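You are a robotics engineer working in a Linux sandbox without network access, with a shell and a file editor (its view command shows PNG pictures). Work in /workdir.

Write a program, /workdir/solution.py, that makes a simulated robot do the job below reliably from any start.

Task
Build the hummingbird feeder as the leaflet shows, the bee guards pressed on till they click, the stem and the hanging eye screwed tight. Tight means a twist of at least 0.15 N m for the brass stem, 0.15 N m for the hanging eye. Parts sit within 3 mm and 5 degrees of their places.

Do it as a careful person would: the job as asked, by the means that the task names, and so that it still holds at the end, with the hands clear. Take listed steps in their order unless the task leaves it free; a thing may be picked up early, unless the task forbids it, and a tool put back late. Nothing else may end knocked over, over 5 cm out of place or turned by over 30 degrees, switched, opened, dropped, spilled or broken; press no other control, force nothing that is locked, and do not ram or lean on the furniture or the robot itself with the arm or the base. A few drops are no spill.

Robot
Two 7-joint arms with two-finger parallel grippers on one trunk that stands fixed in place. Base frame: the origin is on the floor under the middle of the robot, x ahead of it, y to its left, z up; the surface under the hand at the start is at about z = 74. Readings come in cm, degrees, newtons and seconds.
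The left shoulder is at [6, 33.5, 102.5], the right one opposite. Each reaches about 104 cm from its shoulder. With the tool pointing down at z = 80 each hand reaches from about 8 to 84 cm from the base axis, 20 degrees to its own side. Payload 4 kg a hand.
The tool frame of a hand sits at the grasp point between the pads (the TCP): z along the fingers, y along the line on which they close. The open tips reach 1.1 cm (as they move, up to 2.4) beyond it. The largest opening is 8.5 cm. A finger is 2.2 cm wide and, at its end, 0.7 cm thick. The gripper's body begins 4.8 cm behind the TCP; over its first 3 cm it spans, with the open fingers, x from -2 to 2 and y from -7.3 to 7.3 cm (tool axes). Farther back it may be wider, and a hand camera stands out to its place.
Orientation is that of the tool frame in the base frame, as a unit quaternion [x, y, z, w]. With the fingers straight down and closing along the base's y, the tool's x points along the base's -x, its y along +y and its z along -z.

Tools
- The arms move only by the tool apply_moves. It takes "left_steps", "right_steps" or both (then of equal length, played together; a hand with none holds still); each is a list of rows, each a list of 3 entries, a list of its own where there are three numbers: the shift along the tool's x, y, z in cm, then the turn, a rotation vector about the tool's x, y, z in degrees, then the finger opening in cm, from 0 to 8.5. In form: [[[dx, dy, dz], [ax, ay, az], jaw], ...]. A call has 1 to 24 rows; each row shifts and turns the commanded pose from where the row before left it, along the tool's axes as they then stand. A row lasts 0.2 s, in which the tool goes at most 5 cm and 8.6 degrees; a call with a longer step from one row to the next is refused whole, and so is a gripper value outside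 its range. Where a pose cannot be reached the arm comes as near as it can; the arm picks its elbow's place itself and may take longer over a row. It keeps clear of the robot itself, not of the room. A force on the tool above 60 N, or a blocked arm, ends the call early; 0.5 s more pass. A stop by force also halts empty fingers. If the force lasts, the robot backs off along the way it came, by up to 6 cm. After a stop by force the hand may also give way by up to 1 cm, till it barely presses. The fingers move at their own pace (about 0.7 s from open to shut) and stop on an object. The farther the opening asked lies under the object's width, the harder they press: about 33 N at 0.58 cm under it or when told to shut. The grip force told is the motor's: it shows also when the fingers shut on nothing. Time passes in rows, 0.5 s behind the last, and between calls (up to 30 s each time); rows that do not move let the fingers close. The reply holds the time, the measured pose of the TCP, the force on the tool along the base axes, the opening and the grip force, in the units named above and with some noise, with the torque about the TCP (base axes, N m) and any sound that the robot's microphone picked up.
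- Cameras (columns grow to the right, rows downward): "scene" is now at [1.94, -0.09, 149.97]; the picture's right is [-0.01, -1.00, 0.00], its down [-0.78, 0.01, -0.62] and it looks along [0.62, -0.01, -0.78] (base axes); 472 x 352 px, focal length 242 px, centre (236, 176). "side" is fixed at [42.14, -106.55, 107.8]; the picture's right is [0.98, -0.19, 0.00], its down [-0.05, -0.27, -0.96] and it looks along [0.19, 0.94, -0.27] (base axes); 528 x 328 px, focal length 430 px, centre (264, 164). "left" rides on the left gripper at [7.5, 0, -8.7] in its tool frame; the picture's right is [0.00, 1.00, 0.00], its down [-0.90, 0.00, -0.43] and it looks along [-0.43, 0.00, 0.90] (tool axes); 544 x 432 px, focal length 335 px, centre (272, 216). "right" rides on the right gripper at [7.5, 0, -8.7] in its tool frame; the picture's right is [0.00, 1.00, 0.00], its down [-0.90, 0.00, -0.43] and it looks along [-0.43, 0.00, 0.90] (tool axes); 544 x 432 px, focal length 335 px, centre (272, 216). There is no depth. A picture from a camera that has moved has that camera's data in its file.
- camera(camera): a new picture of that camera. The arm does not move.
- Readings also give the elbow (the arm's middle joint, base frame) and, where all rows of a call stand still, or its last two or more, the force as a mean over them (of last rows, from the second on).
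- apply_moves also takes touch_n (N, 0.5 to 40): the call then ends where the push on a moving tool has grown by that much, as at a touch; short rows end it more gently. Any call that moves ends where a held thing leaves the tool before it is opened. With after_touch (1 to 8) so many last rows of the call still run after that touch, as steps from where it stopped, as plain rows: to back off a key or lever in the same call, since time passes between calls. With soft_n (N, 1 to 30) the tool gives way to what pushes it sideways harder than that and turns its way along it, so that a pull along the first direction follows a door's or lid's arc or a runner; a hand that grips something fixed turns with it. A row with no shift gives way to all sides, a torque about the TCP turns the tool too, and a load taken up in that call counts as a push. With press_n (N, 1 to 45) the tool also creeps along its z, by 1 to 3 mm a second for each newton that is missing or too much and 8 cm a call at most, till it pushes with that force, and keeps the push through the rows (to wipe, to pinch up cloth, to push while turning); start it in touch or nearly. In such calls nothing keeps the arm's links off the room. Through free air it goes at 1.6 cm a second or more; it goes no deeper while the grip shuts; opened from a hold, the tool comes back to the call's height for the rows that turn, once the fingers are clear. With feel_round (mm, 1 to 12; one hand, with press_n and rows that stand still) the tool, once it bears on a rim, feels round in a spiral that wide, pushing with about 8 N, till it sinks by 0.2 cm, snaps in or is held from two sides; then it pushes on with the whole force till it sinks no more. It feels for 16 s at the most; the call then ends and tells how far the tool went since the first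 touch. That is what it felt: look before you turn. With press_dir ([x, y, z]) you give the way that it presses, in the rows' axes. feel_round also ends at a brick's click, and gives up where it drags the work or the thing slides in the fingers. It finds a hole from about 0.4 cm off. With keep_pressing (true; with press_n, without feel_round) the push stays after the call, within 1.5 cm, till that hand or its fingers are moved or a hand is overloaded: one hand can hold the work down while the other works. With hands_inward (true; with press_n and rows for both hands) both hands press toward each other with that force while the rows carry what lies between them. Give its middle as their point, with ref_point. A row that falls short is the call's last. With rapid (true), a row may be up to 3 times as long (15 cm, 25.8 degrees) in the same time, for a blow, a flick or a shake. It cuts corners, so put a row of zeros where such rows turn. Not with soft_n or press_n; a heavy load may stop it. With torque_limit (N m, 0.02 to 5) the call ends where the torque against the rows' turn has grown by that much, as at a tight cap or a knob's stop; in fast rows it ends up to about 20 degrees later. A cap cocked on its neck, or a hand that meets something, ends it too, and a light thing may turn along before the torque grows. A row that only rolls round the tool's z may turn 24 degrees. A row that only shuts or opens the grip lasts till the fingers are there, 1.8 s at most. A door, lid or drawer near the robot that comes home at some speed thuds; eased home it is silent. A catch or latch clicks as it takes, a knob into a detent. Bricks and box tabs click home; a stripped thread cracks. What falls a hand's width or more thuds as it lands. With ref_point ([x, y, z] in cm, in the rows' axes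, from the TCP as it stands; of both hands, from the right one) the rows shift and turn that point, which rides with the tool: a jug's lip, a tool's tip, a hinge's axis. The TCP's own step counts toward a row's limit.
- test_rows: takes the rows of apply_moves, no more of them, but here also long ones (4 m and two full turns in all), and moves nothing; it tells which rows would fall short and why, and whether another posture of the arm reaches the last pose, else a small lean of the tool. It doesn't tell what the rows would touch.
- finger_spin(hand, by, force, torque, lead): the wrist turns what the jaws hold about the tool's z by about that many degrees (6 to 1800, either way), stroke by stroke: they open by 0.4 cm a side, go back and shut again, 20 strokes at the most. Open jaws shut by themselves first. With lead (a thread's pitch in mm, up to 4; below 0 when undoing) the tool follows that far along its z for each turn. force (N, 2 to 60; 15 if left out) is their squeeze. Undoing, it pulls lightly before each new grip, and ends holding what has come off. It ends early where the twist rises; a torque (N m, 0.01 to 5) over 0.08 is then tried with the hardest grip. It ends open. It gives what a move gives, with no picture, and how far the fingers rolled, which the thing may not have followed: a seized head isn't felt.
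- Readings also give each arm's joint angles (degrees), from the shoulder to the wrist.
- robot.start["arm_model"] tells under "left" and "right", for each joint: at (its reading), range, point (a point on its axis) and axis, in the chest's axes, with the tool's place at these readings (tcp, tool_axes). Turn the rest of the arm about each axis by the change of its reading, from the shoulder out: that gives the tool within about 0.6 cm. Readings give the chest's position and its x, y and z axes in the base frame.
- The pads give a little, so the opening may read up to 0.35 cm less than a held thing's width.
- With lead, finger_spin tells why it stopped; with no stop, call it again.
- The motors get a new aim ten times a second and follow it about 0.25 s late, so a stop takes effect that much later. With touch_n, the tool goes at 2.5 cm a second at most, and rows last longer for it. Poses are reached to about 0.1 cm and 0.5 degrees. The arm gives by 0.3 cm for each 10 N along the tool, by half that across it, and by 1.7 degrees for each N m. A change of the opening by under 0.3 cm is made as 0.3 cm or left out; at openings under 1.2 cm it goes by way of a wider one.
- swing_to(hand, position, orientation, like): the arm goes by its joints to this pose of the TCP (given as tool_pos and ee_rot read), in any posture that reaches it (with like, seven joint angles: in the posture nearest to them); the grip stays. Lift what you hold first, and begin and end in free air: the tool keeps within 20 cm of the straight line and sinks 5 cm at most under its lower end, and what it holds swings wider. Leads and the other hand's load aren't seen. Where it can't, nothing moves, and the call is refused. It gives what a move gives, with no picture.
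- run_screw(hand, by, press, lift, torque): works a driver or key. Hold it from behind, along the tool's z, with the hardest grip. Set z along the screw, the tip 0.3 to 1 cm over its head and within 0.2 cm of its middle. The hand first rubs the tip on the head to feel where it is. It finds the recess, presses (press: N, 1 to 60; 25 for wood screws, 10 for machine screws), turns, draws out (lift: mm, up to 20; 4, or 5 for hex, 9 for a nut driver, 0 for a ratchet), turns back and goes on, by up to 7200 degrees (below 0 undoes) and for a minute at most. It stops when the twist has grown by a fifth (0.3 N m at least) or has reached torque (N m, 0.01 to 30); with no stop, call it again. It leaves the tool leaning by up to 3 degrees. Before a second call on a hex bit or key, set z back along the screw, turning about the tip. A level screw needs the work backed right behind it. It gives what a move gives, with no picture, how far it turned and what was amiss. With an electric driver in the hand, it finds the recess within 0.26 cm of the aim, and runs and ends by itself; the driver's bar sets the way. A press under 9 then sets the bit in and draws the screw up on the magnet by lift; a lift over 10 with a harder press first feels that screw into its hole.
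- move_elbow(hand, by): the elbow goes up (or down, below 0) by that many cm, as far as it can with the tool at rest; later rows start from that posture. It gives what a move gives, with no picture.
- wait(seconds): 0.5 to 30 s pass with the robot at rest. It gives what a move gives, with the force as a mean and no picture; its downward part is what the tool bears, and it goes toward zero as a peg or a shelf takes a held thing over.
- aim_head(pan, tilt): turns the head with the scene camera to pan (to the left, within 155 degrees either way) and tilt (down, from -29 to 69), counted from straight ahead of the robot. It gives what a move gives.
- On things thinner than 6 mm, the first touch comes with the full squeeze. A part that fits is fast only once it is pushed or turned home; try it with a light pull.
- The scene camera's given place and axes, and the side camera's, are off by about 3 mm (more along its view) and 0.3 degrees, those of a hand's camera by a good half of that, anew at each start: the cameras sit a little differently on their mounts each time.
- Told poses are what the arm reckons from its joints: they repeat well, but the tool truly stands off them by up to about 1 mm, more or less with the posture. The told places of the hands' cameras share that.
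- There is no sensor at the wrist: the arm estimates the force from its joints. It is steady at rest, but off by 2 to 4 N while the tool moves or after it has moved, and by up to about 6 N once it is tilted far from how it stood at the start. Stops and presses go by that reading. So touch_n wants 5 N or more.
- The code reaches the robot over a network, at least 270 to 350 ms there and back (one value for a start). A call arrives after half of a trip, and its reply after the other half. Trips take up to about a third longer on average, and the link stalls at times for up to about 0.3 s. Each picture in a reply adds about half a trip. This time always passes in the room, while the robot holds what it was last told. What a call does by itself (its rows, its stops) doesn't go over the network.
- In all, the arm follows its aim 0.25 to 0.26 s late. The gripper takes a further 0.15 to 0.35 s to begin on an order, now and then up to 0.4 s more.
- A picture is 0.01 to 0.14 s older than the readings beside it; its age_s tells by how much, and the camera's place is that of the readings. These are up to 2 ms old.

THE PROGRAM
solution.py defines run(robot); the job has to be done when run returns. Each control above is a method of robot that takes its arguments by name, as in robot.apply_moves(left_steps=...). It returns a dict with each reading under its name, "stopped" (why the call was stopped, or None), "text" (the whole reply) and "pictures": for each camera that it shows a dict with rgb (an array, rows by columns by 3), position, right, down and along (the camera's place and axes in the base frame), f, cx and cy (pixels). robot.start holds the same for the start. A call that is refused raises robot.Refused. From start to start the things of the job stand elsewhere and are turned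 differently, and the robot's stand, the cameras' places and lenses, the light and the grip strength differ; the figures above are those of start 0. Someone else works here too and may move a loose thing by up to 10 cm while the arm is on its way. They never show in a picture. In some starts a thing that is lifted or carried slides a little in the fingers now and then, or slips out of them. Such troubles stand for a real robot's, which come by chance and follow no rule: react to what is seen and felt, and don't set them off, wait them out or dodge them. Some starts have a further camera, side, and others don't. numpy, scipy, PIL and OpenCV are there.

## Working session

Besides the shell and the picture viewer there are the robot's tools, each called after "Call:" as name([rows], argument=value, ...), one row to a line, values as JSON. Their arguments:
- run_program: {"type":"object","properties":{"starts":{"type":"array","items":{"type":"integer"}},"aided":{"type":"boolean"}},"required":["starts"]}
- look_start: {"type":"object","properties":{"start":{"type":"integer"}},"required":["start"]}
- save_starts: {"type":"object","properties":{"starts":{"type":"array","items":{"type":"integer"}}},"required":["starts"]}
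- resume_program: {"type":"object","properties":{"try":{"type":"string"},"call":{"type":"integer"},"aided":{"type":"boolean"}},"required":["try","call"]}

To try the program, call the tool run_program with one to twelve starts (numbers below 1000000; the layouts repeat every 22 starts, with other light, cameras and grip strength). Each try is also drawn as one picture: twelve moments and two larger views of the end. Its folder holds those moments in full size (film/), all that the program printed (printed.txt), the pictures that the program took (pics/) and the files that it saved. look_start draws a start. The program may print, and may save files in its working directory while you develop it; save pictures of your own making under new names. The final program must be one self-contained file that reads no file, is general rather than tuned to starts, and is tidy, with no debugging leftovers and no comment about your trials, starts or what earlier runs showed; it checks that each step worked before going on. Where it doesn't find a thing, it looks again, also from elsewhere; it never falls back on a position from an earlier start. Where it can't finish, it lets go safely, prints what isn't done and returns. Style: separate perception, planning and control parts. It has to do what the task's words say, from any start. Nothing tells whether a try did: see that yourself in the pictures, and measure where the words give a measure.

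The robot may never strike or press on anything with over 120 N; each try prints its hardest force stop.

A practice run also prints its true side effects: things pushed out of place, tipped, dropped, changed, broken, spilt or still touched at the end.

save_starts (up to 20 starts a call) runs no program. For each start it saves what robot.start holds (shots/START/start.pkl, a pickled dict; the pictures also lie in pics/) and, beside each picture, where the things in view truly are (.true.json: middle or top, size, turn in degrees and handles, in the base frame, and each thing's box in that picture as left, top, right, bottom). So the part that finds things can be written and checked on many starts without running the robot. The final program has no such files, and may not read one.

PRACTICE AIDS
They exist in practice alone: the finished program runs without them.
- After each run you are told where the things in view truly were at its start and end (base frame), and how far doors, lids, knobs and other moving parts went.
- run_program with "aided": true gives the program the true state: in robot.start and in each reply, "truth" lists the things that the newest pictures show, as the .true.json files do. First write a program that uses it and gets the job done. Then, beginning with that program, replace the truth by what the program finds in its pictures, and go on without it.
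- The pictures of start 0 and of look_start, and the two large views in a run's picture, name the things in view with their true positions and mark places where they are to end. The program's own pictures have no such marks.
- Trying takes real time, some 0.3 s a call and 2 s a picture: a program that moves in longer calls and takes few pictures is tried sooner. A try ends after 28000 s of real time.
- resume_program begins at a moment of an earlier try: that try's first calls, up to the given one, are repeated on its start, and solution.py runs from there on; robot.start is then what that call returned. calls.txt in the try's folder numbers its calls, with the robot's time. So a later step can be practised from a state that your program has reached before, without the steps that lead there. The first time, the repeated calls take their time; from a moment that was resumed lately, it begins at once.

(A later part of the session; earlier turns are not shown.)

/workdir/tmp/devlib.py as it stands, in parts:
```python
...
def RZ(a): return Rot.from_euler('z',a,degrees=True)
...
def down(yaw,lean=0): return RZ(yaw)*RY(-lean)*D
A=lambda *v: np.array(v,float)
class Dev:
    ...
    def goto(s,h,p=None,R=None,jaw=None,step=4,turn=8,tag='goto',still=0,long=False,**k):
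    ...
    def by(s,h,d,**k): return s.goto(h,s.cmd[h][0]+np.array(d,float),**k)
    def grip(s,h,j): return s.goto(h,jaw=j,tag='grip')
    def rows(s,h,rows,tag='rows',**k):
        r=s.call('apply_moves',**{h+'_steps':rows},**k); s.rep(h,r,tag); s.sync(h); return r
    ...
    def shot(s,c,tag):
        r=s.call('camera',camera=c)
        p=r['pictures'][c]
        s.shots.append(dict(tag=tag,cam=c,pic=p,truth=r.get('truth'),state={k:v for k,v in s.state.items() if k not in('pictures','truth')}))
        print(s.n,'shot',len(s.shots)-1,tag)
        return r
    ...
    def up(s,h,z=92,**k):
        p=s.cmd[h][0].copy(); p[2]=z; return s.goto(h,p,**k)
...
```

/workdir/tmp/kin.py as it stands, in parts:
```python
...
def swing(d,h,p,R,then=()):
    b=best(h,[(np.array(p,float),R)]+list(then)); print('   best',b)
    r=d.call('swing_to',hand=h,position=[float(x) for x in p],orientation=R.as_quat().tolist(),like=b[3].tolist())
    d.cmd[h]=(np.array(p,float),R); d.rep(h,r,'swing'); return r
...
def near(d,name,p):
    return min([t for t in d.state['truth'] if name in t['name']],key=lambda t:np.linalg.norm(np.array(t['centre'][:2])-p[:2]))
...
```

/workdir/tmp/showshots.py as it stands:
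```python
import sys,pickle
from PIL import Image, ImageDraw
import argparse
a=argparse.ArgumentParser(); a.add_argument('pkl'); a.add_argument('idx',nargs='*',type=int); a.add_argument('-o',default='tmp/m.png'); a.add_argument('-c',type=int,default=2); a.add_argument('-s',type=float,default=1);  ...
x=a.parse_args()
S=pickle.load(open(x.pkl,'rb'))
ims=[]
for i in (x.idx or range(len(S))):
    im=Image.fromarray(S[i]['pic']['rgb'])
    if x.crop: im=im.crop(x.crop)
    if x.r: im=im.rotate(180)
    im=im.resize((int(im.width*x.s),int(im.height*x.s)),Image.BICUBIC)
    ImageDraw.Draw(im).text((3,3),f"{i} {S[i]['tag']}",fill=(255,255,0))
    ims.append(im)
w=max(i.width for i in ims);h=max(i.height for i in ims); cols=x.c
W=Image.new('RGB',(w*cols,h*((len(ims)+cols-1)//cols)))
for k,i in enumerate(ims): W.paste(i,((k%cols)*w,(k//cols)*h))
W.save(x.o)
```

```bash
cd /workdir; cut -c1-400 runs/015_start0/printed.txt | head -52;  python3 tmp/showshots.py runs/015_start0/shots.pkl 2 3 4 5 7 8 9 10 11 -r -c 3
```

```text
1 491.5 goto r [53.77 -8.96 95.98] err [-0.03  0.09 -0.02] [-0.1  0.1 -0.1] F [-0.9, -1.4, -0.6] [0.21, -0.22, 0.15] w 3.0 0.1 q [   8   39  -35   74   22   74 -142] 
2 494.1 goto r [ 45.92 -42.65  96.19] err [-0.08  0.05  0.19] [ 0.1 -0.1 -0.1] F [-0.2, -0.6, -0.4] [0.2, -0.03, 0.12] w 3.0 0.1 q [ -41   23  -37   99   15   63 -100] 
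3 495.6 goto r [ 46.   -42.68  86.14] err [0.   0.02 0.14] [-0.1  0.1  0. ] F [0.0, -0.4, 0.9] [0.05, -0.06, 0.09] w 3.0 0.1 q [ -36   32  -32  108   23   47 -107] 
4 shot 0 pre
5 497.9 goto r [ 45.99 -42.69  77.04] err [-0.01  0.01  0.14] [0.  0.2 0. ] F [-0.1, -0.6, 0.6] [0.07, 0.18, 0.07] w 3.0 0.0 q [ -31   41  -25  112   30   33 -113] 
6 shot 1 at
7 500.0 grip r [ 46.   -42.69  77.1 ] err [0.   0.01 0.2 ] [ 0.1  0.1 -0. ] F [-0.2, -0.6, 0.7] [0.07, 0.19, 0.07] w 1.58 33.0 q [ -31   41  -25  112   30   33 -113] 
8 shot 2 held
{'name': 'bee guard', 'centre': [46.0, -42.7, 74.8], 'size': [1.6, 1.6, 1.6], 'yaw': 141.0, 'tilt': 0, 'foot_top_z': [74.0, 75.6]}
9 502.1 goto r [ 45.96 -42.6   92.23] err [-0.04  0.1   0.23] [0.1 0.2 0. ] F [0.1, -1.0, -0.2] [0.16, -0.17, 0.05] w 1.58 33.1 q [ -39   26  -36  103   18   56 -103] 
10 504.8 goto r [53.81 -8.88 91.93] err [-0.01  0.05 -0.07] [0.1 0.4 0.2] F [-1.2, -0.7, -1.9] [0.11, -0.04, 0.09] w 1.58 32.6 q [   9   41  -33   78   23   68 -143] 
11 506.0 goto r [53.77 -8.92 85.45] err [-0.05  0.01 -0.05] [ 0.1  0.1 -0. ] F [-2.2, 0.1, 1.4] [0.16, -0.49, 0.16] w 1.58 33.2 q [  10   45  -30   83   24   59 -144] 
12 shot 3 over
13 507.5 goto r [53.77 -8.91 83.18] err [-0.05  0.02 -0.02] [0.1 0.2 0. ] F [-0.9, 0.7, 0.2] [-0.07, -0.12, 0.18] w 1.58 33.2 q [  10   47  -30   84   26   56 -146] 
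14 508.6 goto r [53.77 -9.04 83.17] err [-0.05  0.04 -0.03] [0.  0.2 0. ] F [-0.5, 0.6, 0.6] [-0.04, -0.09, 0.13] w 1.58 33.0 q [   9   47  -30   84   26   56 -146] 
15 512.1 goto r [53.84 -9.06 82.29] err [0.02 0.02 0.59] [0.  0.2 0. ] F [-0.8, 0.3, 2.4] [0.11, -0.13, 0.19] w 1.58 32.7 q [  10   48  -30   84   26   55 -146] stopped in row 14 (right hand): the force on the tool changed by as much as was asked; the commanded pose now lies on the row's line, as far along as the tool got
    -> [53.8, -9.1, 80.0] 0 [-0.31  0.22] [] None
16 514.5 goto r [53.86 -9.05 82.29] err [0.04 0.03 1.5 ] [0.  0.2 0. ] F [-1.5, 0.1, 1.6] [0.13, -0.19, -0.02] w 1.58 33.1 q [  10   48  -29   84   26   55 -146] stopped in row 8 (right hand): the force on the tool changed by as much as was asked; the commanded pose now lies on the row's line, as far along as the tool got
    -> [53.9, -9.1, 80.0] 0 [-0.32  0.13] [] None
17 516.9 goto r [53.86 -9.02 82.29] err [0.04 0.06 1.5 ] [0.  0.2 0. ] F [-1.6, -0.5, 1.7] [0.19, -0.35, 0.04] w 1.58 32.8 q [  10   48  -29   84   26   55 -146] stopped in row 8 (right hand): the force on the tool changed by as much as was asked; the commanded pose now lies on the row's line, as far along as the tool got
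    -> [53.9, -9.1, 80.0] 0 [-0.32  0.13] [] None
18 519.3 goto r [53.85 -9.01 82.29] err [0.03 0.07 1.5 ] [0.  0.2 0. ] F [-1.7, -0.4, 0.4] [-0.1, -0.15, 0.09] w 1.58 32.9 q [  10   48  -29   84   26   55 -145] stopped in row 8 (right hand): the force on the tool changed by as much as was asked; the commanded pose now lies on the row's line, as far along as the tool got
    -> [53.8, -9.0, 80.0] 0 [-0.4   0.24] [] None
19 521.9 goto r [53.88 -9.03 82.29] err [0.06 0.05 1.5 ] [ 0.3  0.1 -0. ] F [-1.4, -0.1, -0.4] [-0.07, -0.19, 0.04] w 1.58 32.6 q [  10   47  -29   85   26   54 -145] stopped in row 8 (right hand): the force on the tool changed by as much as was asked; the commanded pose now lies on the row's line, as far along as the tool got
    -> [53.9, -9.1, 80.0] 0 [-0.32  0.13] [] None
20 shot 4 on
21 523.7 grip r [53.77 -9.02 82.27] err [-0.05  0.06 -0.02] [ 0.3  0.1 -0. ] F [-2.4, -0.6, -1.3] [0.02, -0.33, 0.05] w 3.04 0.0 q [  10   47  -29   85   26   54 -146] 
22 525.3 goto r [53.82 -9.02 90.01] err [-0.    0.06  0.01] [ 0.3  0.1 -0. ] F [-1.7, -1.9, -1.3] [0.33, -0.23, 0.05] w 3.04 0.0 q [   9   42  -32   80   23   65 -143] 
23 shot 5 done
{'name': 'bee guard', 'centre': [53.8, -9.1, 80.0], 'size': [1.6, 1.6, 1.6], 'yaw': 140.0, 'tilt': 0, 'foot_top_z': [79.2, 80.8]}
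24 527.2 goto r [53.76 -8.99 98.  ] err [-0.06  0.09  0.  ] [ 0.4  0.  -0. ] F [-0.8, -1.3, 0.0] [0.18, -0.07, 0.03] w 3.04 0.1 q [  10   37  -32   72   19   76 -140] 
25 529.5 goto r [ 44.91 -34.91  98.03] err [-0.09  0.09  0.03] [ 0.3 -0.  -0.1] F [-0.7, -1.2, -0.2] [0.24, 0.0, 0.04] w 3.04 0.1 q [ -30   18  -35  101   12   64 -108] 
26 531.1 grip l [ 45.09  35.02 100.05] err [ 0.    0.   -0.01] [-0.1 -0.1  0. ] F [0.0, 0.9, -0.9] [-0.43, 0.14, 0.05] w 6.6 0.1 q [-50  54 -83  81  30  97 105] 
   best (np.float64(17.18738767132686), np.float64(17.18738767132686), np.float64(30.0), array([-18.67,  28.19, -67.71, 119.7 ,  32.86,  53.68,  22.68]))
27 536.2 swing l [34.56 16.3  90.01] err [-0.04  0.    0.01] [-0.  -0.2 -0.2] F [1.2, -0.8, 0.3] [0.13, 0.12, -0.07] w 6.6 0.0 q [-16  29 -64 118  33  53  24] 
28 shot 6 pre
29 538.9 goto l [34.59 16.29 77.41] err [-0.01 -0.01 -0.09] [-0.1 -0.1 -0.2] F [-0.6, -0.5, 0.9] [-0.08, 0.02, -0.06] w 6.6 0.1 q [  0  41 -43 127  55  33   5] 
30 541.0 grip l [34.6  16.29 77.44] err [ 0.   -0.01 -0.06] [-0.   0.  -0.2] F [-0.1, -0.3, 0.4] [-0.11, 0.1, -0.06] w 4.79 32.6 q [  0  41 -43 127  55  33   5] 
31 shot 7 held
{'name': 'ant moat', 'centre': [34.6, 16.3, 75.4], 'size': [4.9, 4.9, 2.8], 'yaw': 140.0, 'tilt': 0, 'foot_top_z': [74.0, 76.8]}
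32 543.3 goto l [34.56 16.32 96.97] err [-0.04  0.02 -0.03] [-0.   0.  -0.2] F [-0.3, 0.2, -1.4] [-0.08, 0.13, -0.09] w 4.79 33.2 q [-25  23 -73 111  24  64  32] 
33 546.6 goto l [57.19 -5.31 97.01] err [-0.01  0.09  0.01] [ 0.2 -0.  -0.2] F [-0.3, -0.6, -0.8] [0.0, -0.1, -0.08] w 4.79 32.7 q [ 23  57 -50  40  41  94  37] 
34 shot 8 over
35 549.1 goto l [57.28 -5.37 92.68] err [ 0.08  0.03 -0.12] [-0.  -0.2 -0.2] F [-1.2, 0.5, 0.5] [-0.27, -0.21, -0.08] w 4.79 33.1 q [ 22  59 -50  46  41  88  35] 
36 shot 9 over
37 550.5 goto l [57.13 -5.67 92.74] err [ 0.03 -0.02 -0.06] [-0.  -0.2 -0.2] F [-0.1, 0.2, -0.6] [-0.18, 0.02, -0.03] w 4.79 32.3 q [ 22  59 -50  46  41  88  35] 
{'name': 'ant moat', 'centre': [57.1, -5.6, 90.7], 'size': [4.9, 4.9, 2.8], 'yaw': 140.0, 'tilt': 0, 'foot_top_z': [89.3, 92.1]}
38 552.7 goto l [57.18 -5.59 92.07] err [0.08 0.06 3.77] [-0.  -0.2 -0.2] F [0.3, 0.2, 0.8] [-0.07, 0.05, -0.04] w 4.79 32.8 q [ 22  59 -49  47  41  87  35] stopped in row 7 (left hand): the force on the tool changed by as much as was asked; the commanded pose now lies on the row's line, as far along as the tool got
{'name': 'ant moat', 'centre': [57.2, -5.5, 90.0], 'size': [4.9, 4.9, 2.8], 'yaw': 140.0, 'tilt': 0, 'foot_top_z': [88.6, 91.5]}
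    truth [('nectar dish', [57.2, -5.4, 77.2], 37.0, 0)]
39 554.7 goto l [57.19 -5.71 92.06] err [ 0.09 -0.06  4.49] [ 0.2 -0.  -0.2] F [-0.1, 0.4, 0.5] [-0.15, -0.03, -0.04] w 4.79 32.2 q [ 22  59 -49  47  41  86  35] stopped in row 6 (left hand): the force on the tool changed by as much as was asked; the commanded pose now lies on the row's line, as far along as the tool got
{'name': 'ant moat', 'centre': [57.2, -5.6, 90.0], 'size': [4.9, 4.9, 2.8], 'yaw': 139.0, 'tilt': 4, 'foot_top_z': [88.4, 91.6]}
```

View /workdir/tmp/m.png

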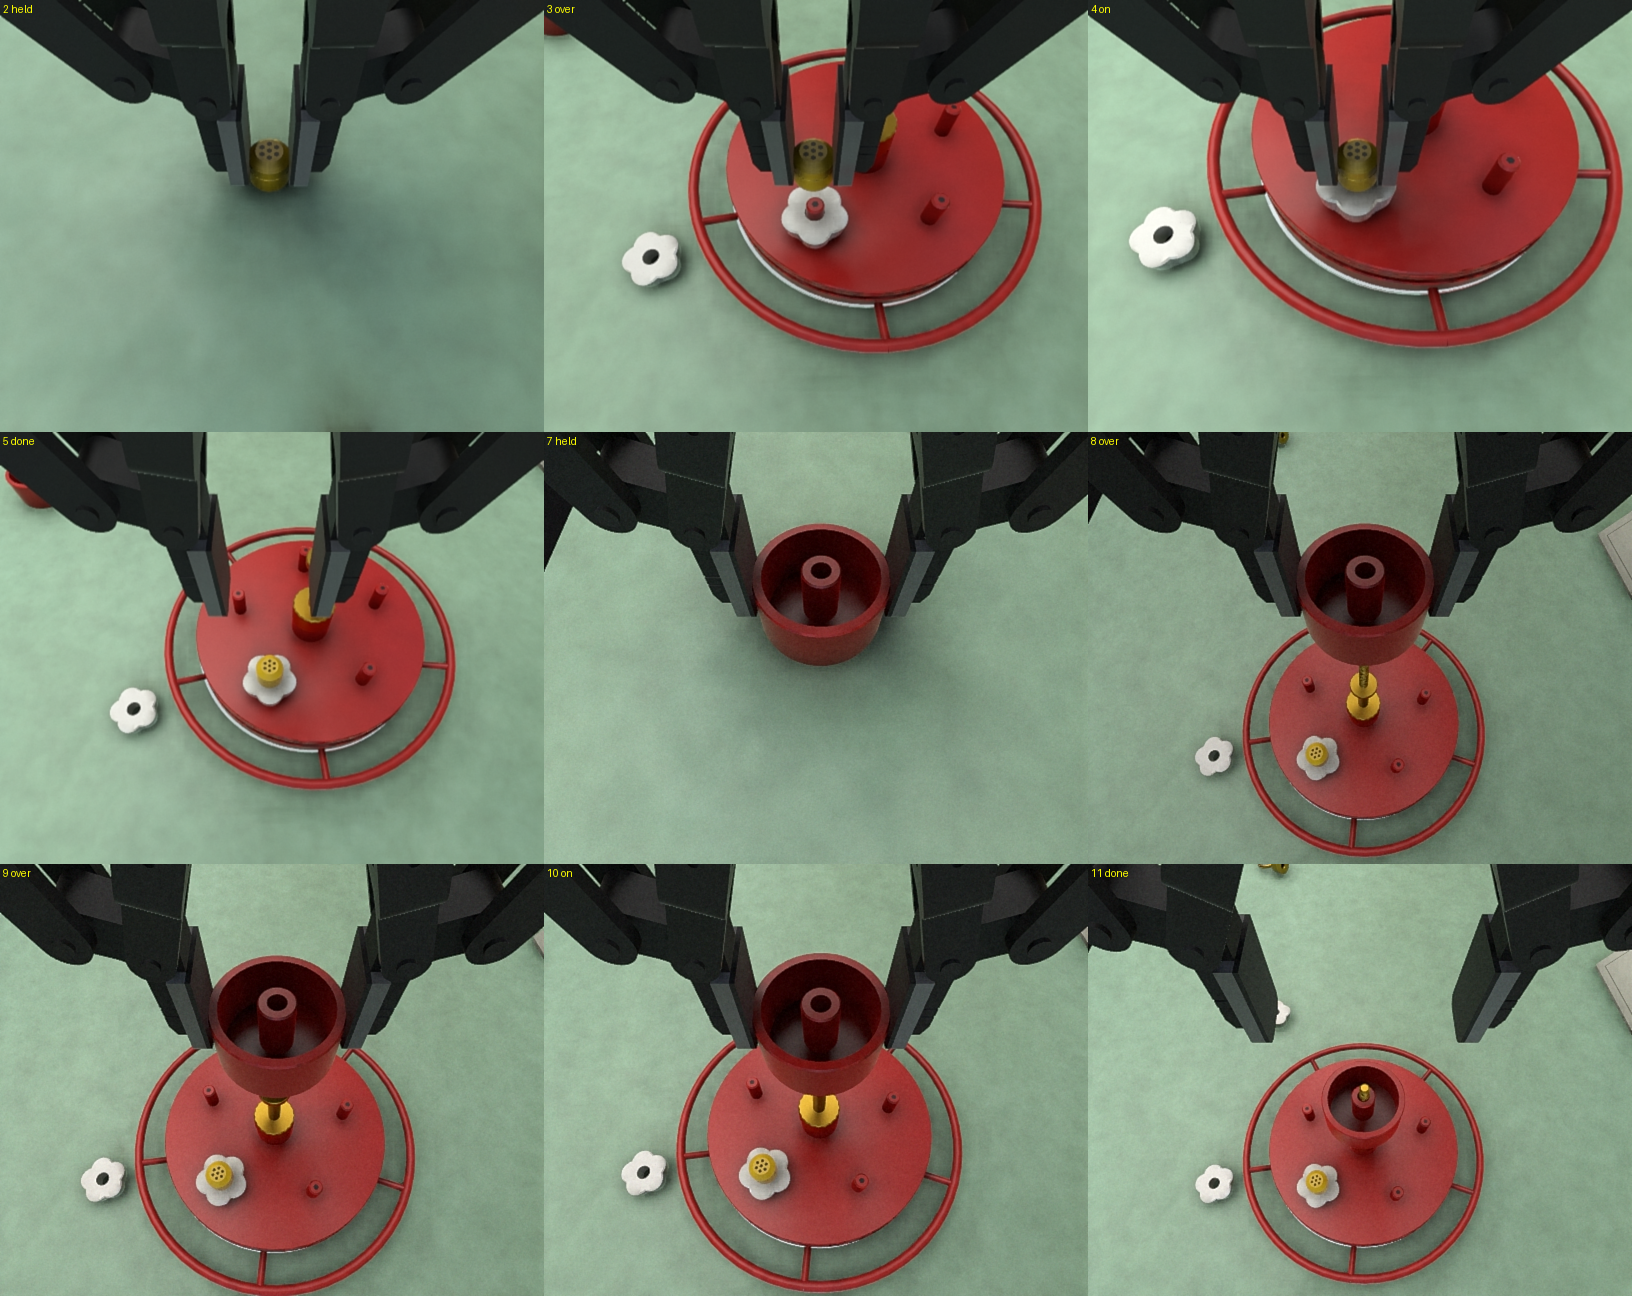

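```bash
cd /workdir; tail -n 3 runs/015_start0/calls.txt; cat tmp/devlib.py tmp/kin.py > solution.py; cat >> solution.py <<'E'
def main(d):
    h='left'; d.goto(h,[45,33,97],jaw=3.6)
    h='right'
    d.up(h,98,jaw=3)
    P=A(*near(d,'guard',A(54,-9))['centre'][:2],0); R=d.cmd[h][1]
    d.goto(h,P+[0,0,98]); d.up(h,82.3,step=2); d.grip(h,0)
    for F in(13,16,20,25,30):
        r=d.by(h,[0,0,-1.2],step=0.1,touch_n=F); f=near(d,'guard',P); print('    ->',F,f['centre'],f['tilt'])
        if 'click' in r['text']: print(r['text'][-400:]); print(r.keys()); break
    d.by(h,[0,0,0.3],step=0.1); print(near(d,'guard',P))
    d.shot(h,'on'); d.grip(h,3); d.up(h,90,step=2); d.shot(h,'done'); print(near(d,'guard',P)); d.up(h,98); d.goto(h,[45,-35,98])
    h='left'
    t=near(d,'eye',P); a=np.radians(t['yaw']-90); u=A(np.cos(a),np.sin(a),0); tl=np.radians(13); ax=u*np.cos(tl)-A(0,0,np.sin(tl))
    n=np.array(t['centre'])-ax*(2.6-0.75); n[2]=75.1; print(n)
    R=down(t['yaw']+90,45); P=n-R.apply([0.3,0,1.6])
    swing(d,h,P+[0,0,14],R,[(P,R)]); d.goto(h,P-R.apply([0,0,6])); d.shot(h,'pre'); d.goto(h,P,step=0.5,touch_n=6); d.shot(h,'at'); d.grip(h,0); d.shot(h,'held'); print(near(d,'eye',P))
    d.up(h,90,step=1.5); print(near(d,'eye',P))
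    R2=down(90,45-103); Rr=R2*R.inv(); foot=Rr.apply(n-0.75*ax-P); print(foot)
    S=A(50,28,74)
    swing(d,h,S-foot+[0,0,14],R2,[(S-foot,R2)]); d.shot(h,'up'); d.shot('scene','up'); print(near(d,'eye',P))
    d.goto(h,S-foot+[0,0,1]); d.by(h,[0,0,-1.5],step=0.15,touch_n=5); print(near(d,'eye',P)); d.shot(h,'down'); d.grip(h,4.6); print(near(d,'eye',P))
    d.by(h,R2.apply([0,0,-6])); d.up(h,95); t=near(d,'eye',P); print(t); S=np.array(t['centre']); S[2]=0
    swing(d,h,S+[0,0,90],down(90),[(S+[0,0,77],down(90))]); d.shot(h,'standing')
E
```

```text
216 556.6 s apply_moves
217 558.0 s apply_moves
218 558.3 s camera
```

Call:
resume_program(try="015_start0", call=217, aided=true)

```text
start 0: the program crashed; ended at 613 s after 26 calls; force stops 0; side effects: feeder eye is still touched; picture: runs/016_start0/film.png
truly, at the start (base frame, cm): nectar dish middle [68.1, -3.5, 77.2], turned 57.0 degrees; perch ring middle [65.4, 23.5, 74.8], turned -76.0 degrees; feeder cover middle [63.2, -29.7, 75.4], turned -166.0 degrees; flower middle [47.5, 9.9, 74.6], turned 104.0 degrees; flower middle [86.9, -34.9, 74.6], turned 130.0 degrees; flower middle [63.2, -57.0, 74.6], turned 154.0 degrees; flower middle [44.2, -8.5, 74.6], turned 125.0 degrees; flower middle [48.7, -30.1, 74.6], turned -152.0 degrees; ant moat middle [34.6, 16.3, 75.4], turned 140.0 degrees; bee guard middle [73.7, -46.7, 74.8], turned 88.0 degrees; bee guard middle [46.8, -52.6, 74.8], turned 72.0 degrees; bee guard middle [68.8, -46.7, 74.8], turned 77.0 degrees; bee guard middle [65.1, -42.8, 74.8], turned -21.0 degrees; bee guard middle [46.0, -42.7, 74.8], turned 141.0 degrees; brass stem middle [42.9, 18.3, 75.0], turned -52.0 degrees; hanging eye middle [43.8, 37.4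, 74.8], turned -132.0 degrees
truly, at the end (base frame, cm): nectar dish middle [57.5, -5.3, 77.2], turned 37.0 degrees; perch ring middle [57.6, -5.4, 76.3], turned -95.0 degrees; feeder cover middle [57.6, -5.2, 78.3], turned 174.0 degrees; flower middle [47.5, 9.9, 74.6], turned 104.0 degrees; flower middle [86.9, -34.9, 74.6], turned 130.0 degrees; flower middle [63.2, -57.0, 74.6], turned 154.0 degrees; flower middle [44.2, -8.5, 74.6], turned 125.0 degrees; flower middle [54.1, -9.0, 78.4], turned -151.0 degrees; ant moat middle [57.5, -5.2, 86.4], turned 137.0 degrees; bee guard middle [73.7, -46.7, 74.8], turned 88.0 degrees; bee guard middle [46.8, -52.6, 74.8], turned 72.0 degrees; bee guard middle [68.8, -46.7, 74.8], turned 77.0 degrees; bee guard middle [65.1, -42.8, 74.8], turned -21.0 degrees; bee guard middle [54.2, -9.0, 79.8], turned 140.0 degrees; brass stem middle [57.5, -5.3, 84.1], turned 53.0 degrees; hanging eye middle [43.7, 37.4, 88.3], turned -132.0 degrees
 w 3.04 0.1 q [ -28   18  -33  101   10   64 -107] 
[45.14 36.19 75.1 ]
   best (np.float64(8.482083540434132), np.float64(8.482083540434132), np.float64(30.0), array([-80.77,  34.22, -57.24, 134.06, -52.22,  18.71, -56.86]))
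18 601.6 swing l [44.43 36.8  90.4 ] err [-0.03 -0.01 -0.04] [ 0.2 -0.2  0.1] F [-0.5, 0.3, -0.2] [0.18, -0.43, -0.23] w 3.6 0.1 q [-79  35 -53 132 -53  20 -54] 
19 603.1 goto l [41.26 39.54 80.61] err [-0.04 -0.11 -0.08] [-0.1 -0.1 -0.1] F [0.6, 0.0, 1.5] [0.35, -0.26, -0.25] w 3.6 0.1 q [-86  59 -54 136 -51   1 -37] 
20 shot 2 pre
21 607.0 goto l [44.43 36.79 76.47] err [-0.03 -0.02  0.03] [-0.1  0.  -0.1] F [-0.5, 0.7, 0.1] [0.1, -0.41, -0.27] w 3.6 0.0 q [-80  74 -60 135 -48 -15 -39] 
22 shot 3 at
23 609.0 grip l [44.43 36.76 76.49] err [-0.03 -0.05  0.05] [-0.1  0.  -0.1] F [-0.9, -0.2, 0.4] [0.1, -0.52, -0.2] w 2.21 33.0 q [-80  74 -60 135 -48 -15 -39] 
24 shot 4 held
{'name': 'hanging eye', 'centre': [43.8, 37.4, 74.8], 'size': [3.9, 2.2, 5.3], 'yaw': -132.0, 'tilt': 103, 'foot_top_z': [73.1, 76.5]}
25 612.2 goto l [44.38 36.8  90.02] err [-0.08 -0.01  0.02] [-0.   0.1 -0. ] F [0.5, 0.1, -1.8] [0.11, -0.51, -0.47] w 2.21 32.9 q [-78  35 -52 133 -55  20 -52] 
{'name': 'hanging eye', 'centre': [43.7, 37.4, 88.4], 'size': [3.9, 2.2, 5.3], 'yaw': -132.0, 'tilt': 103, 'foot_top_z': [86.6, 90.1]}
[-0.   -1.52 -1.34]
   best (np.float64(25.0), np.float64(37.144747543796484), np.float64(30.0), array([-50.16,  53.41, -38.41,  96.67, -26.98,  62.5 , 126.69]))
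Traceback (most recent call last):
  File "solution.py", line 74, in run
    try: main(d)
         ~~~~^^^
  File "solution.py", line 140, in main
    swing(d,h,S-foot+[0,0,14],R2,[(S-foot,R2)]); d.shot(h,'up'); d.shot('scene','up'); print(near(d,'eye',P))
    ~~~~~^^^^^^^^^^^^^^^^^^^^^^^^^^^^^^^^^^^^^^
  File "solution.py", line 105, in swing
    r=d.call('swing_to',hand=h,position=[float(x) for x in p],orientation=R.as_quat().tolist(),like=b[3].tolist())
  File "solution.py", line 18, in call
    r=getattr(s.robot,name)(**k); s.n+=1
Refused: it found no way there; nothing moved
```

```bash
cd /workdir; cut -c1-400 runs/016_start0/printed.txt | head -60;  python3 tmp/showshots.py runs/016_start0/shots.pkl -r -c 3
```

```text
1 561.0 goto l [45.09 32.96 97.01] err [ 0.09 -0.04  0.01] [0.2 0.2 0.2] F [0.8, -1.0, -0.4] [0.12, -0.04, -0.03] w 3.6 0.0 q [-45  30 -67 102  30  68  60] 
2 562.1 goto r [ 44.98 -34.93  98.03] err [0.   0.01 0.03] [0. 0. 0.] F [-0.8, -1.2, -1.0] [0.29, -0.24, -0.01] w 3.04 0.1 q [ -30   18  -35  101   12   64 -108] 
3 564.3 goto r [53.92 -9.03 97.95] err [ 0.02  0.07 -0.05] [-0.1  0.2  0.1] F [-0.6, -2.1, -0.1] [0.35, -0.09, 0.04] w 3.04 0.0 q [   9   38  -33   71   20   77 -140] 
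4 566.7 goto r [53.9  -9.09 82.35] err [0.   0.01 0.05] [-0.1  0.1 -0. ] F [-0.6, -0.3, 0.4] [0.11, 0.01, 0.16] w 3.04 0.1 q [  10   47  -29   84   26   55 -145] 
5 568.4 grip r [53.88 -9.09 82.37] err [-0.02  0.01  0.07] [-0.1  0.1 -0. ] F [-0.6, -0.6, 0.4] [0.15, 0.01, 0.16] w 1.58 32.3 q [  10   47  -29   84   26   55 -145] 
6 571.1 goto r [53.89 -9.05 82.36] err [-0.01  0.05  1.26] [-0.1  0.1 -0. ] F [-0.6, -1.2, 1.3] [0.16, 0.06, 0.05] w 1.58 32.9 q [  10   47  -29   84   26   55 -145] stopped in row 9 (right hand): the force on the tool changed by as much as was asked; the commanded pose now lies on the row's line, as far along as the tool got
    -> 13 [53.9, -9.1, 80.0] 0
7 574.2 goto r [53.9  -9.04 82.36] err [0.   0.06 1.2 ] [-0.1  0.1 -0. ] F [-0.7, -1.0, 1.0] [0.09, -0.03, 0.19] w 1.58 32.8 q [  11   47  -28   84   25   55 -145] stopped in row 11 (right hand): the force on the tool changed by as much as was asked; the commanded pose now lies on the row's line, as far along as the tool got
    -> 16 [53.9, -9.1, 80.0] 0
8 577.9 goto r [53.88 -9.05 82.26] err [-0.02  0.05  1.1 ] [-0.1  0.1  0.1] F [-1.0, -1.9, 0.0] [0.16, 0.16, 0.06] w 1.58 32.9 q [  11   47  -28   84   25   54 -145] heard: snap | stopped in row 13 (right hand): the force on the tool changed by as much as was asked; the commanded pose now lies on the row's line, as far along as the tool got
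    -> 20 [53.9, -9.1, 79.8] 0
9 581.3 goto r [53.91 -9.03 82.24] err [0.01 0.07 1.18] [ 0.2 -0.   0. ] F [-6.5, -5.4, 20.5] [0.06, 0.34, 0.06] w 1.58 33.0 q [  11   47  -28   84   25   54 -145] 
    -> 25 [53.9, -9.1, 79.8] 0
10 584.7 goto r [54.02 -8.95 82.21] err [0.11 0.08 1.17] [ 0.3 -0.2  0. ] F [-10.7, -7.6, 38.7] [0.0, 0.4, 0.06] w 1.58 32.7 q [  11   47  -27   85   25   54 -145] 
    -> 30 [54.0, -9.0, 79.8] 1
11 586.1 goto r [54.05 -8.93 82.21] err [ 0.03  0.02 -0.3 ] [ 0.2 -0.  -0. ] F [-8.3, -6.7, 34.8] [0.03, 0.33, 0.08] w 1.58 33.2 q [  11   47  -27   85   25   54 -145] 
{'name': 'bee guard', 'centre': [54.1, -9.0, 79.8], 'size': [1.6, 1.6, 1.6], 'yaw': 140.0, 'tilt': 1, 'foot_top_z': [79.0, 80.6]}
12 shot 0 on
13 588.6 grip r [54.12 -8.93 82.13] err [ 0.1   0.02 -0.38] [ 0.2 -0.  -0. ] F [-0.4, -1.2, -0.2] [0.09, -0.01, 0.04] w 3.04 0.2 q [  11   47  -27   85   25   53 -145] 
14 590.4 goto r [53.92 -9.04 87.64] err [-0.1  -0.09 -2.36] [-0.5  0.  -0.1] F [-1.2, -1.3, -0.5] [0.15, -0.28, 0.04] w 3.04 0.0 q [  10   43  -29   81   22   61 -142] 
15 shot 1 done
{'name': 'bee guard', 'centre': [54.2, -9.0, 79.8], 'size': [1.6, 1.6, 1.6], 'yaw': 140.0, 'tilt': 0, 'foot_top_z': [79.0, 80.6]}
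16 592.2 goto r [53.92 -9.03 98.03] err [0.   0.01 0.03] [0. 0. 0.] F [-1.6, -1.2, -1.0] [0.29, -0.3, 0.12] w 3.04 0.0 q [  10   37  -31   72   19   76 -139] 
17 594.7 goto r [ 44.99 -34.99  98.04] err [-0.01  0.01  0.04] [-0.  -0.2  0. ] F [-1.0, -1.1, -0.7] [0.32, 0.09, 0.09] w 3.04 0.1 q [ -28   18  -33  101   10   64 -107] 
[45.14 36.19 75.1 ]
   best (np.float64(8.482083540434132), np.float64(8.482083540434132), np.float64(30.0), array([-80.77,  34.22, -57.24, 134.06, -52.22,  18.71, -56.86]))
18 601.6 swing l [44.43 36.8  90.4 ] err [-0.03 -0.01 -0.04] [ 0.2 -0.2  0.1] F [-0.5, 0.3, -0.2] [0.18, -0.43, -0.23] w 3.6 0.1 q [-79  35 -53 132 -53  20 -54] 
19 603.1 goto l [41.26 39.54 80.61] err [-0.04 -0.11 -0.08] [-0.1 -0.1 -0.1] F [0.6, 0.0, 1.5] [0.35, -0.26, -0.25] w 3.6 0.1 q [-86  59 -54 136 -51   1 -37] 
20 shot 2 pre
21 607.0 goto l [44.43 36.79 76.47] err [-0.03 -0.02  0.03] [-0.1  0.  -0.1] F [-0.5, 0.7, 0.1] [0.1, -0.41, -0.27] w 3.6 0.0 q [-80  74 -60 135 -48 -15 -39] 
22 shot 3 at
23 609.0 grip l [44.43 36.76 76.49] err [-0.03 -0.05  0.05] [-0.1  0.  -0.1] F [-0.9, -0.2, 0.4] [0.1, -0.52, -0.2] w 2.21 33.0 q [-80  74 -60 135 -48 -15 -39] 
24 shot 4 held
{'name': 'hanging eye', 'centre': [43.8, 37.4, 74.8], 'size': [3.9, 2.2, 5.3], 'yaw': -132.0, 'tilt': 103, 'foot_top_z': [73.1, 76.5]}
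25 612.2 goto l [44.38 36.8  90.02] err [-0.08 -0.01  0.02] [-0.   0.1 -0. ] F [0.5, 0.1, -1.8] [0.11, -0.51, -0.47] w 2.21 32.9 q [-78  35 -52 133 -55  20 -52] 
{'name': 'hanging eye', 'centre': [43.7, 37.4, 88.4], 'size': [3.9, 2.2, 5.3], 'yaw': -132.0, 'tilt': 103, 'foot_top_z': [86.6, 90.1]}
[-0.   -1.52 -1.34]
   best (np.float64(25.0), np.float64(37.144747543796484), np.float64(30.0), array([-50.16,  53.41, -38.41,  96.67, -26.98,  62.5 , 126.69]))
Traceback (most recent call last):
  File "solution.py", line 74, in run
    try: main(d)
         ~~~~^^^
  File "solution.py", line 140, in main
    swing(d,h,S-foot+[0,0,14],R2,[(S-foot,R2)]); d.shot(h,'up'); d.shot('scene','up'); print(near(d,'eye',P))
    ~~~~~^^^^^^^^^^^^^^^^^^^^^^^^^^^^^^^^^^^^^^
  File "solution.py", line 105, in swing
    r=d.call('swing_to',hand=h,position=[float(x) for x in p],orientation=R.as_quat().tolist(),like=b[3].tolist())
  File "solution.py", line 18, in call
    r=getattr(s.robot,name)(**k); s.n+=1
Refused: it found no way there; nothing moved
```

View /workdir/tmp/m.png

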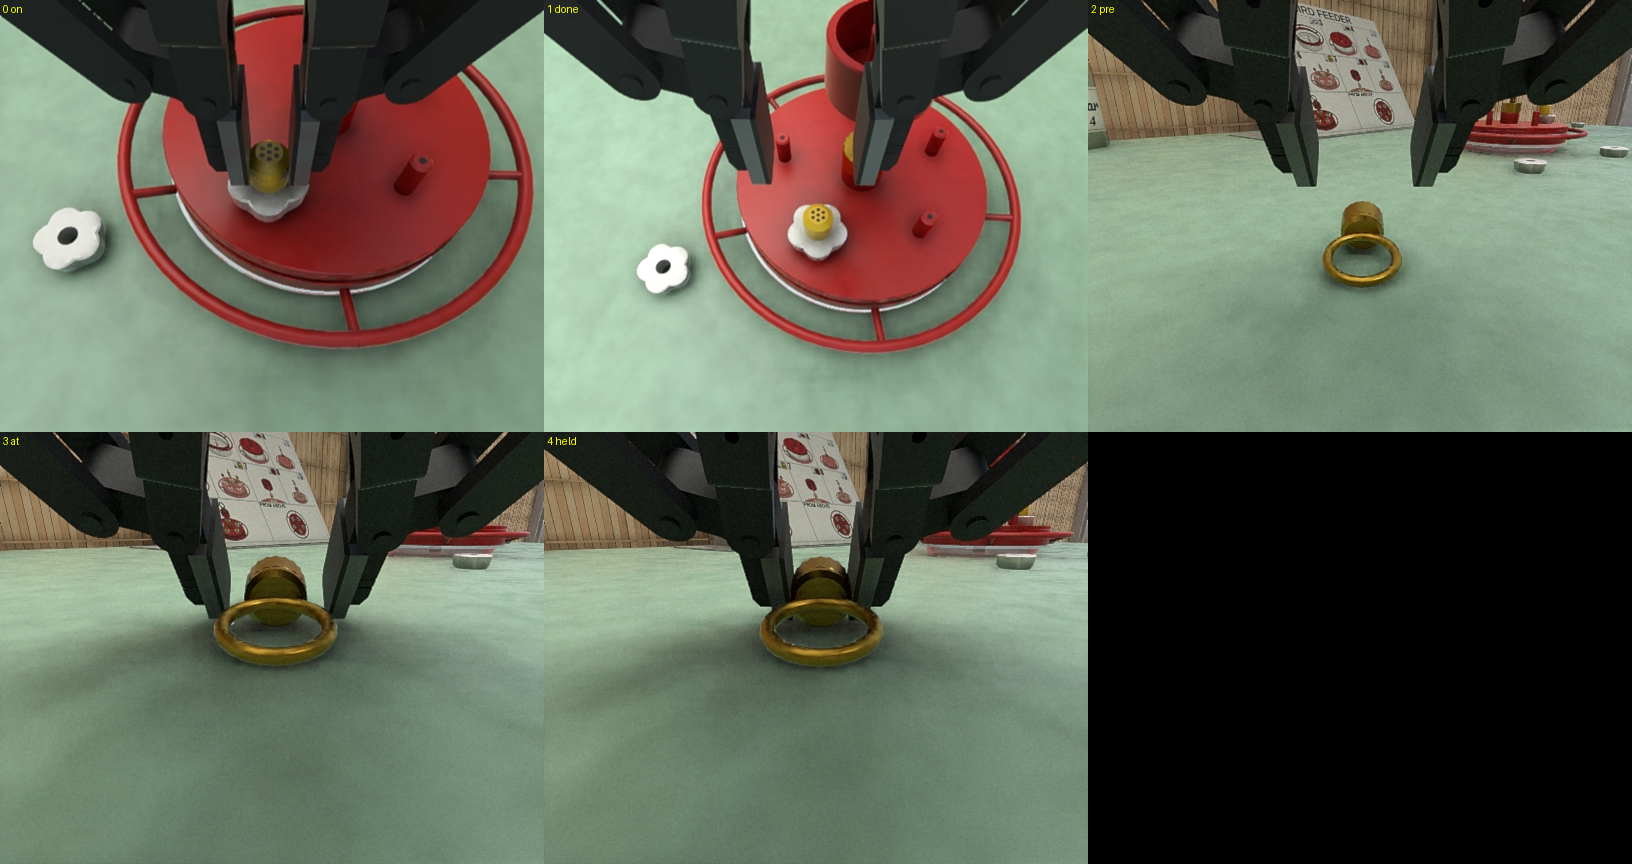

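```bash
cd /workdir; tail -n 3 runs/016_start0/calls.txt; cat tmp/devlib.py tmp/kin.py > solution.py; cat >> solution.py <<'E'
def rel(d):
    T={t['name']:t for t in d.state['truth']}
    w=lambda a:(a+180)%360-180
    return T['nectar dish']['yaw'],'stem',w(T['brass stem']['yaw']-T['nectar dish']['yaw']),'eye',w(T['hanging eye']['yaw']-T['brass stem']['yaw']),T['hanging eye']['centre'],T['hanging eye']['tilt']
def main(d):
    h='left'; P=A(50,28,0)
    d.goto(h,[50,28,92],down(-80,20)); d.goto(h,R=down(-90,0))
    R2=down(-90,-58); foot=RZ(180).apply(A(0,-1.52,-1.34))
    S=A(50,28,74)
    d.goto(h,S-foot+[0,0,12],R2); d.shot(h,'up'); d.shot('scene','up'); print(near(d,'eye',P))
    d.goto(h,S-foot+[0,0,1]); d.by(h,[0,0,-1.5],step=0.15,touch_n=5); print(near(d,'eye',P)); d.shot(h,'down'); d.grip(h,4.6); print(near(d,'eye',P))
    d.by(h,R2.apply([0,0,-6])); d.up(h,90); t=near(d,'eye',P); print(t); S=np.array(t['centre']); S[2]=0
    d.goto(h,S+[0,0,88],down(-90)); d.goto(h,R=down(180)); d.shot(h,'standing'); d.up(h,76.75,step=1.5); d.shot(h,'at'); d.grip(h,0); d.shot(h,'held'); print(near(d,'eye',P))
    C=A(*near(d,'dish',P)['centre'][:2],0)
    d.up(h,96); d.goto(h,C+[0,0,96]); d.shot(h,'over'); d.up(h,92.3); e=C-near(d,'eye',C)['centre']; e[2]=0; d.by(h,e+[0.1,0,0]); print(rel(d))
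    d.by(h,[0,0,-1.6],step=0.1,touch_n=7); print(rel(d)); d.shot(h,'on')
    for k in range(12):
        d.rows(h,[[[0,0,0],[0,0,20],0]]*9,press_n=6); print(rel(d))
        d.grip(h,4.8); d.rows(h,[[[0,0,0],[0,0,-20],4.8]]*9); d.shot(h,'back'); d.grip(h,0); print(rel(d))
E
```

```text
240 609.0 s apply_moves
241 609.3 s camera
242 612.2 s apply_moves
```

Call:
resume_program(try="016_start0", call=242, aided=true)

```text
start 0: the program ran to its end; ended at 815 s after 85 calls; force stops 0; side effects: feeder moat is still touched; feeder eye is still touched; picture: runs/017_start0/film.png
truly, at the start (base frame, cm): nectar dish middle [68.1, -3.5, 77.2], turned 57.0 degrees; perch ring middle [65.4, 23.5, 74.8], turned -76.0 degrees; feeder cover middle [63.2, -29.7, 75.4], turned -166.0 degrees; flower middle [47.5, 9.9, 74.6], turned 104.0 degrees; flower middle [86.9, -34.9, 74.6], turned 130.0 degrees; flower middle [63.2, -57.0, 74.6], turned 154.0 degrees; flower middle [44.2, -8.5, 74.6], turned 125.0 degrees; flower middle [48.7, -30.1, 74.6], turned -152.0 degrees; ant moat middle [34.6, 16.3, 75.4], turned 140.0 degrees; bee guard middle [73.7, -46.7, 74.8], turned 88.0 degrees; bee guard middle [46.8, -52.6, 74.8], turned 72.0 degrees; bee guard middle [68.8, -46.7, 74.8], turned 77.0 degrees; bee guard middle [65.1, -42.8, 74.8], turned -21.0 degrees; bee guard middle [46.0, -42.7, 74.8], turned 141.0 degrees; brass stem middle [42.9, 18.3, 75.0], turned -52.0 degrees; hanging eye middle [43.8, 37.4, 74.8], turned -132.0 degrees
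truly, at the end (base frame, cm): nectar dish middle [57.8, -5.3, 77.2], turned 34.0 degrees; perch ring middle [57.8, -5.3, 76.3], turned -98.0 degrees; feeder cover middle [57.8, -5.3, 78.3], turned 171.0 degrees; flower middle [47.5, 9.9, 74.6], turned 104.0 degrees; flower middle [86.9, -34.9, 74.6], turned 130.0 degrees; flower middle [63.2, -57.0, 74.6], turned 154.0 degrees; flower middle [44.2, -8.5, 74.6], turned 125.0 degrees; flower middle [54.2, -8.8, 78.4], turned -154.0 degrees; ant moat middle [57.8, -5.3, 86.4], turned 33.0 degrees; bee guard middle [73.7, -46.7, 74.8], turned 88.0 degrees; bee guard middle [46.8, -52.6, 74.8], turned 72.0 degrees; bee guard middle [68.8, -46.7, 74.8], turned 77.0 degrees; bee guard middle [65.1, -42.8, 74.8], turned -21.0 degrees; bee guard middle [54.2, -8.9, 79.8], turned 138.0 degrees; brass stem middle [57.8, -5.3, 84.1], turned 50.0 degrees; hanging eye middle [57.8, -5.3, 90.7], turned 129.0 degrees
-0.5] F [-0.1, 1.5, 6.2] [-0.09, -0.1, -0.07] w 4.88 29.9 q [ 58  64  67  53 -56  89 -11] 
(34.0, 'stem', 16.0, 'eye', 14.0, [57.7, -5.3, 90.7], 0)
71 779.8 rows l [57.73 -5.43 88.35] err [-0.06 -0.12 -0.05] [  0.    0.2 179.4] F [-1.8, 0.7, 5.4] [-0.27, 0.0, 0.03] w 4.88 30.1 q [ 47  55  27  52 -23  77 155] 
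(33.0, 'stem', 16.0, 'eye', -144.0, [57.8, -5.3, 90.6], 0)
72 782.0 grip l [57.72 -5.42 88.35] err [-0.01  0.01  0.  ] [-0.   0.1 -0.1] F [-0.7, 0.3, -0.8] [-0.2, -0.06, 0.0] w 4.88 2.0 q [ 47  55  27  52 -23  77 155] 
73 785.9 rows l [57.83 -5.3  88.38] err [0.1  0.13 0.03] [   0.5   -0.4 -179.7] F [-0.5, 0.4, 5.7] [-0.02, -0.2, 0.06] w 4.88 2.5 q [ 58  64  67  53 -56  88 -11] 
74 shot 17 back
75 788.3 grip l [57.82 -5.32 88.38] err [-0.01 -0.02  0.  ] [-0.3 -0.1 -0.3] F [-0.4, -0.1, 6.2] [-0.11, -0.16, 0.08] w 4.88 30.5 q [ 58  64  66  53 -56  88 -11] 
(33.0, 'stem', 17.0, 'eye', 31.0, [57.8, -5.3, 90.7], 0)
76 793.8 rows l [57.73 -5.42 88.36] err [-0.1  -0.12 -0.02] [ -0.4   0.2 179.8] F [-1.1, -0.2, 4.6] [-0.1, -0.01, -0.01] w 4.88 30.0 q [ 46  55  26  52 -22  77 154] 
(33.0, 'stem', 16.0, 'eye', -118.0, [57.8, -5.3, 90.7], 0)
77 796.0 grip l [57.72 -5.41 88.36] err [-0.01  0.01  0.  ] [-0.   0.1 -0.1] F [0.0, -0.2, -0.2] [-0.02, -0.01, -0.01] w 4.88 1.9 q [ 46  55  26  52 -22  77 154] 
78 799.9 rows l [57.78 -5.34 88.4 ] err [0.05 0.08 0.04] [  -0.2    0.  -179.8] F [-0.9, 1.8, 7.1] [-0.21, -0.18, -0.16] w 4.88 2.3 q [ 58  63  64  53 -53  87 -12] 
79 shot 18 back
80 801.8 grip l [57.77 -5.34 88.4 ] err [-0.01  0.    0.  ] [ 0.1 -0.1 -0.2] F [-0.6, 2.3, 6.8] [-0.35, -0.17, -0.16] w 4.88 29.5 q [ 58  63  64  53 -53  88 -12] 
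(34.0, 'stem', 16.0, 'eye', 57.0, [57.7, -5.3, 90.7], 0)
81 807.3 rows l [57.66 -5.41 88.37] err [-0.12 -0.07 -0.03] [ -0.2  -0.  179.7] F [-2.4, -0.8, 6.0] [0.1, 0.03, -0.05] w 4.88 29.6 q [ 45  54  23  52 -19  76 153] 
(34.0, 'stem', 16.0, 'eye', -97.0, [57.8, -5.3, 90.7], 0)
82 809.5 grip l [57.64 -5.4  88.37] err [-0.02  0.01  0.  ] [-0.   0.1 -0. ] F [0.0, -1.2, 0.3] [0.03, -0.01, -0.07] w 4.88 2.6 q [ 45  54  23  52 -19  76 153] 
83 813.3 rows l [57.85 -5.27 88.4 ] err [0.19 0.14 0.03] [   0.2    0.  -179.8] F [-3.4, 1.2, 6.0] [0.02, -0.34, -0.08] w 4.88 2.6 q [ 56  61  56  53 -47  85 -14] 
84 shot 19 back
85 815.3 grip l [57.84 -5.28 88.4 ] err [-0.01 -0.01  0.  ] [ 0.   0.1 -0.1] F [-0.9, 0.2, 6.1] [0.08, -0.22, -0.08] w 4.88 30.2 q [ 56  61  56  53 -47  85 -14] 
(34.0, 'stem', 16.0, 'eye', 79.0, [57.8, -5.3, 90.7], 0)
```

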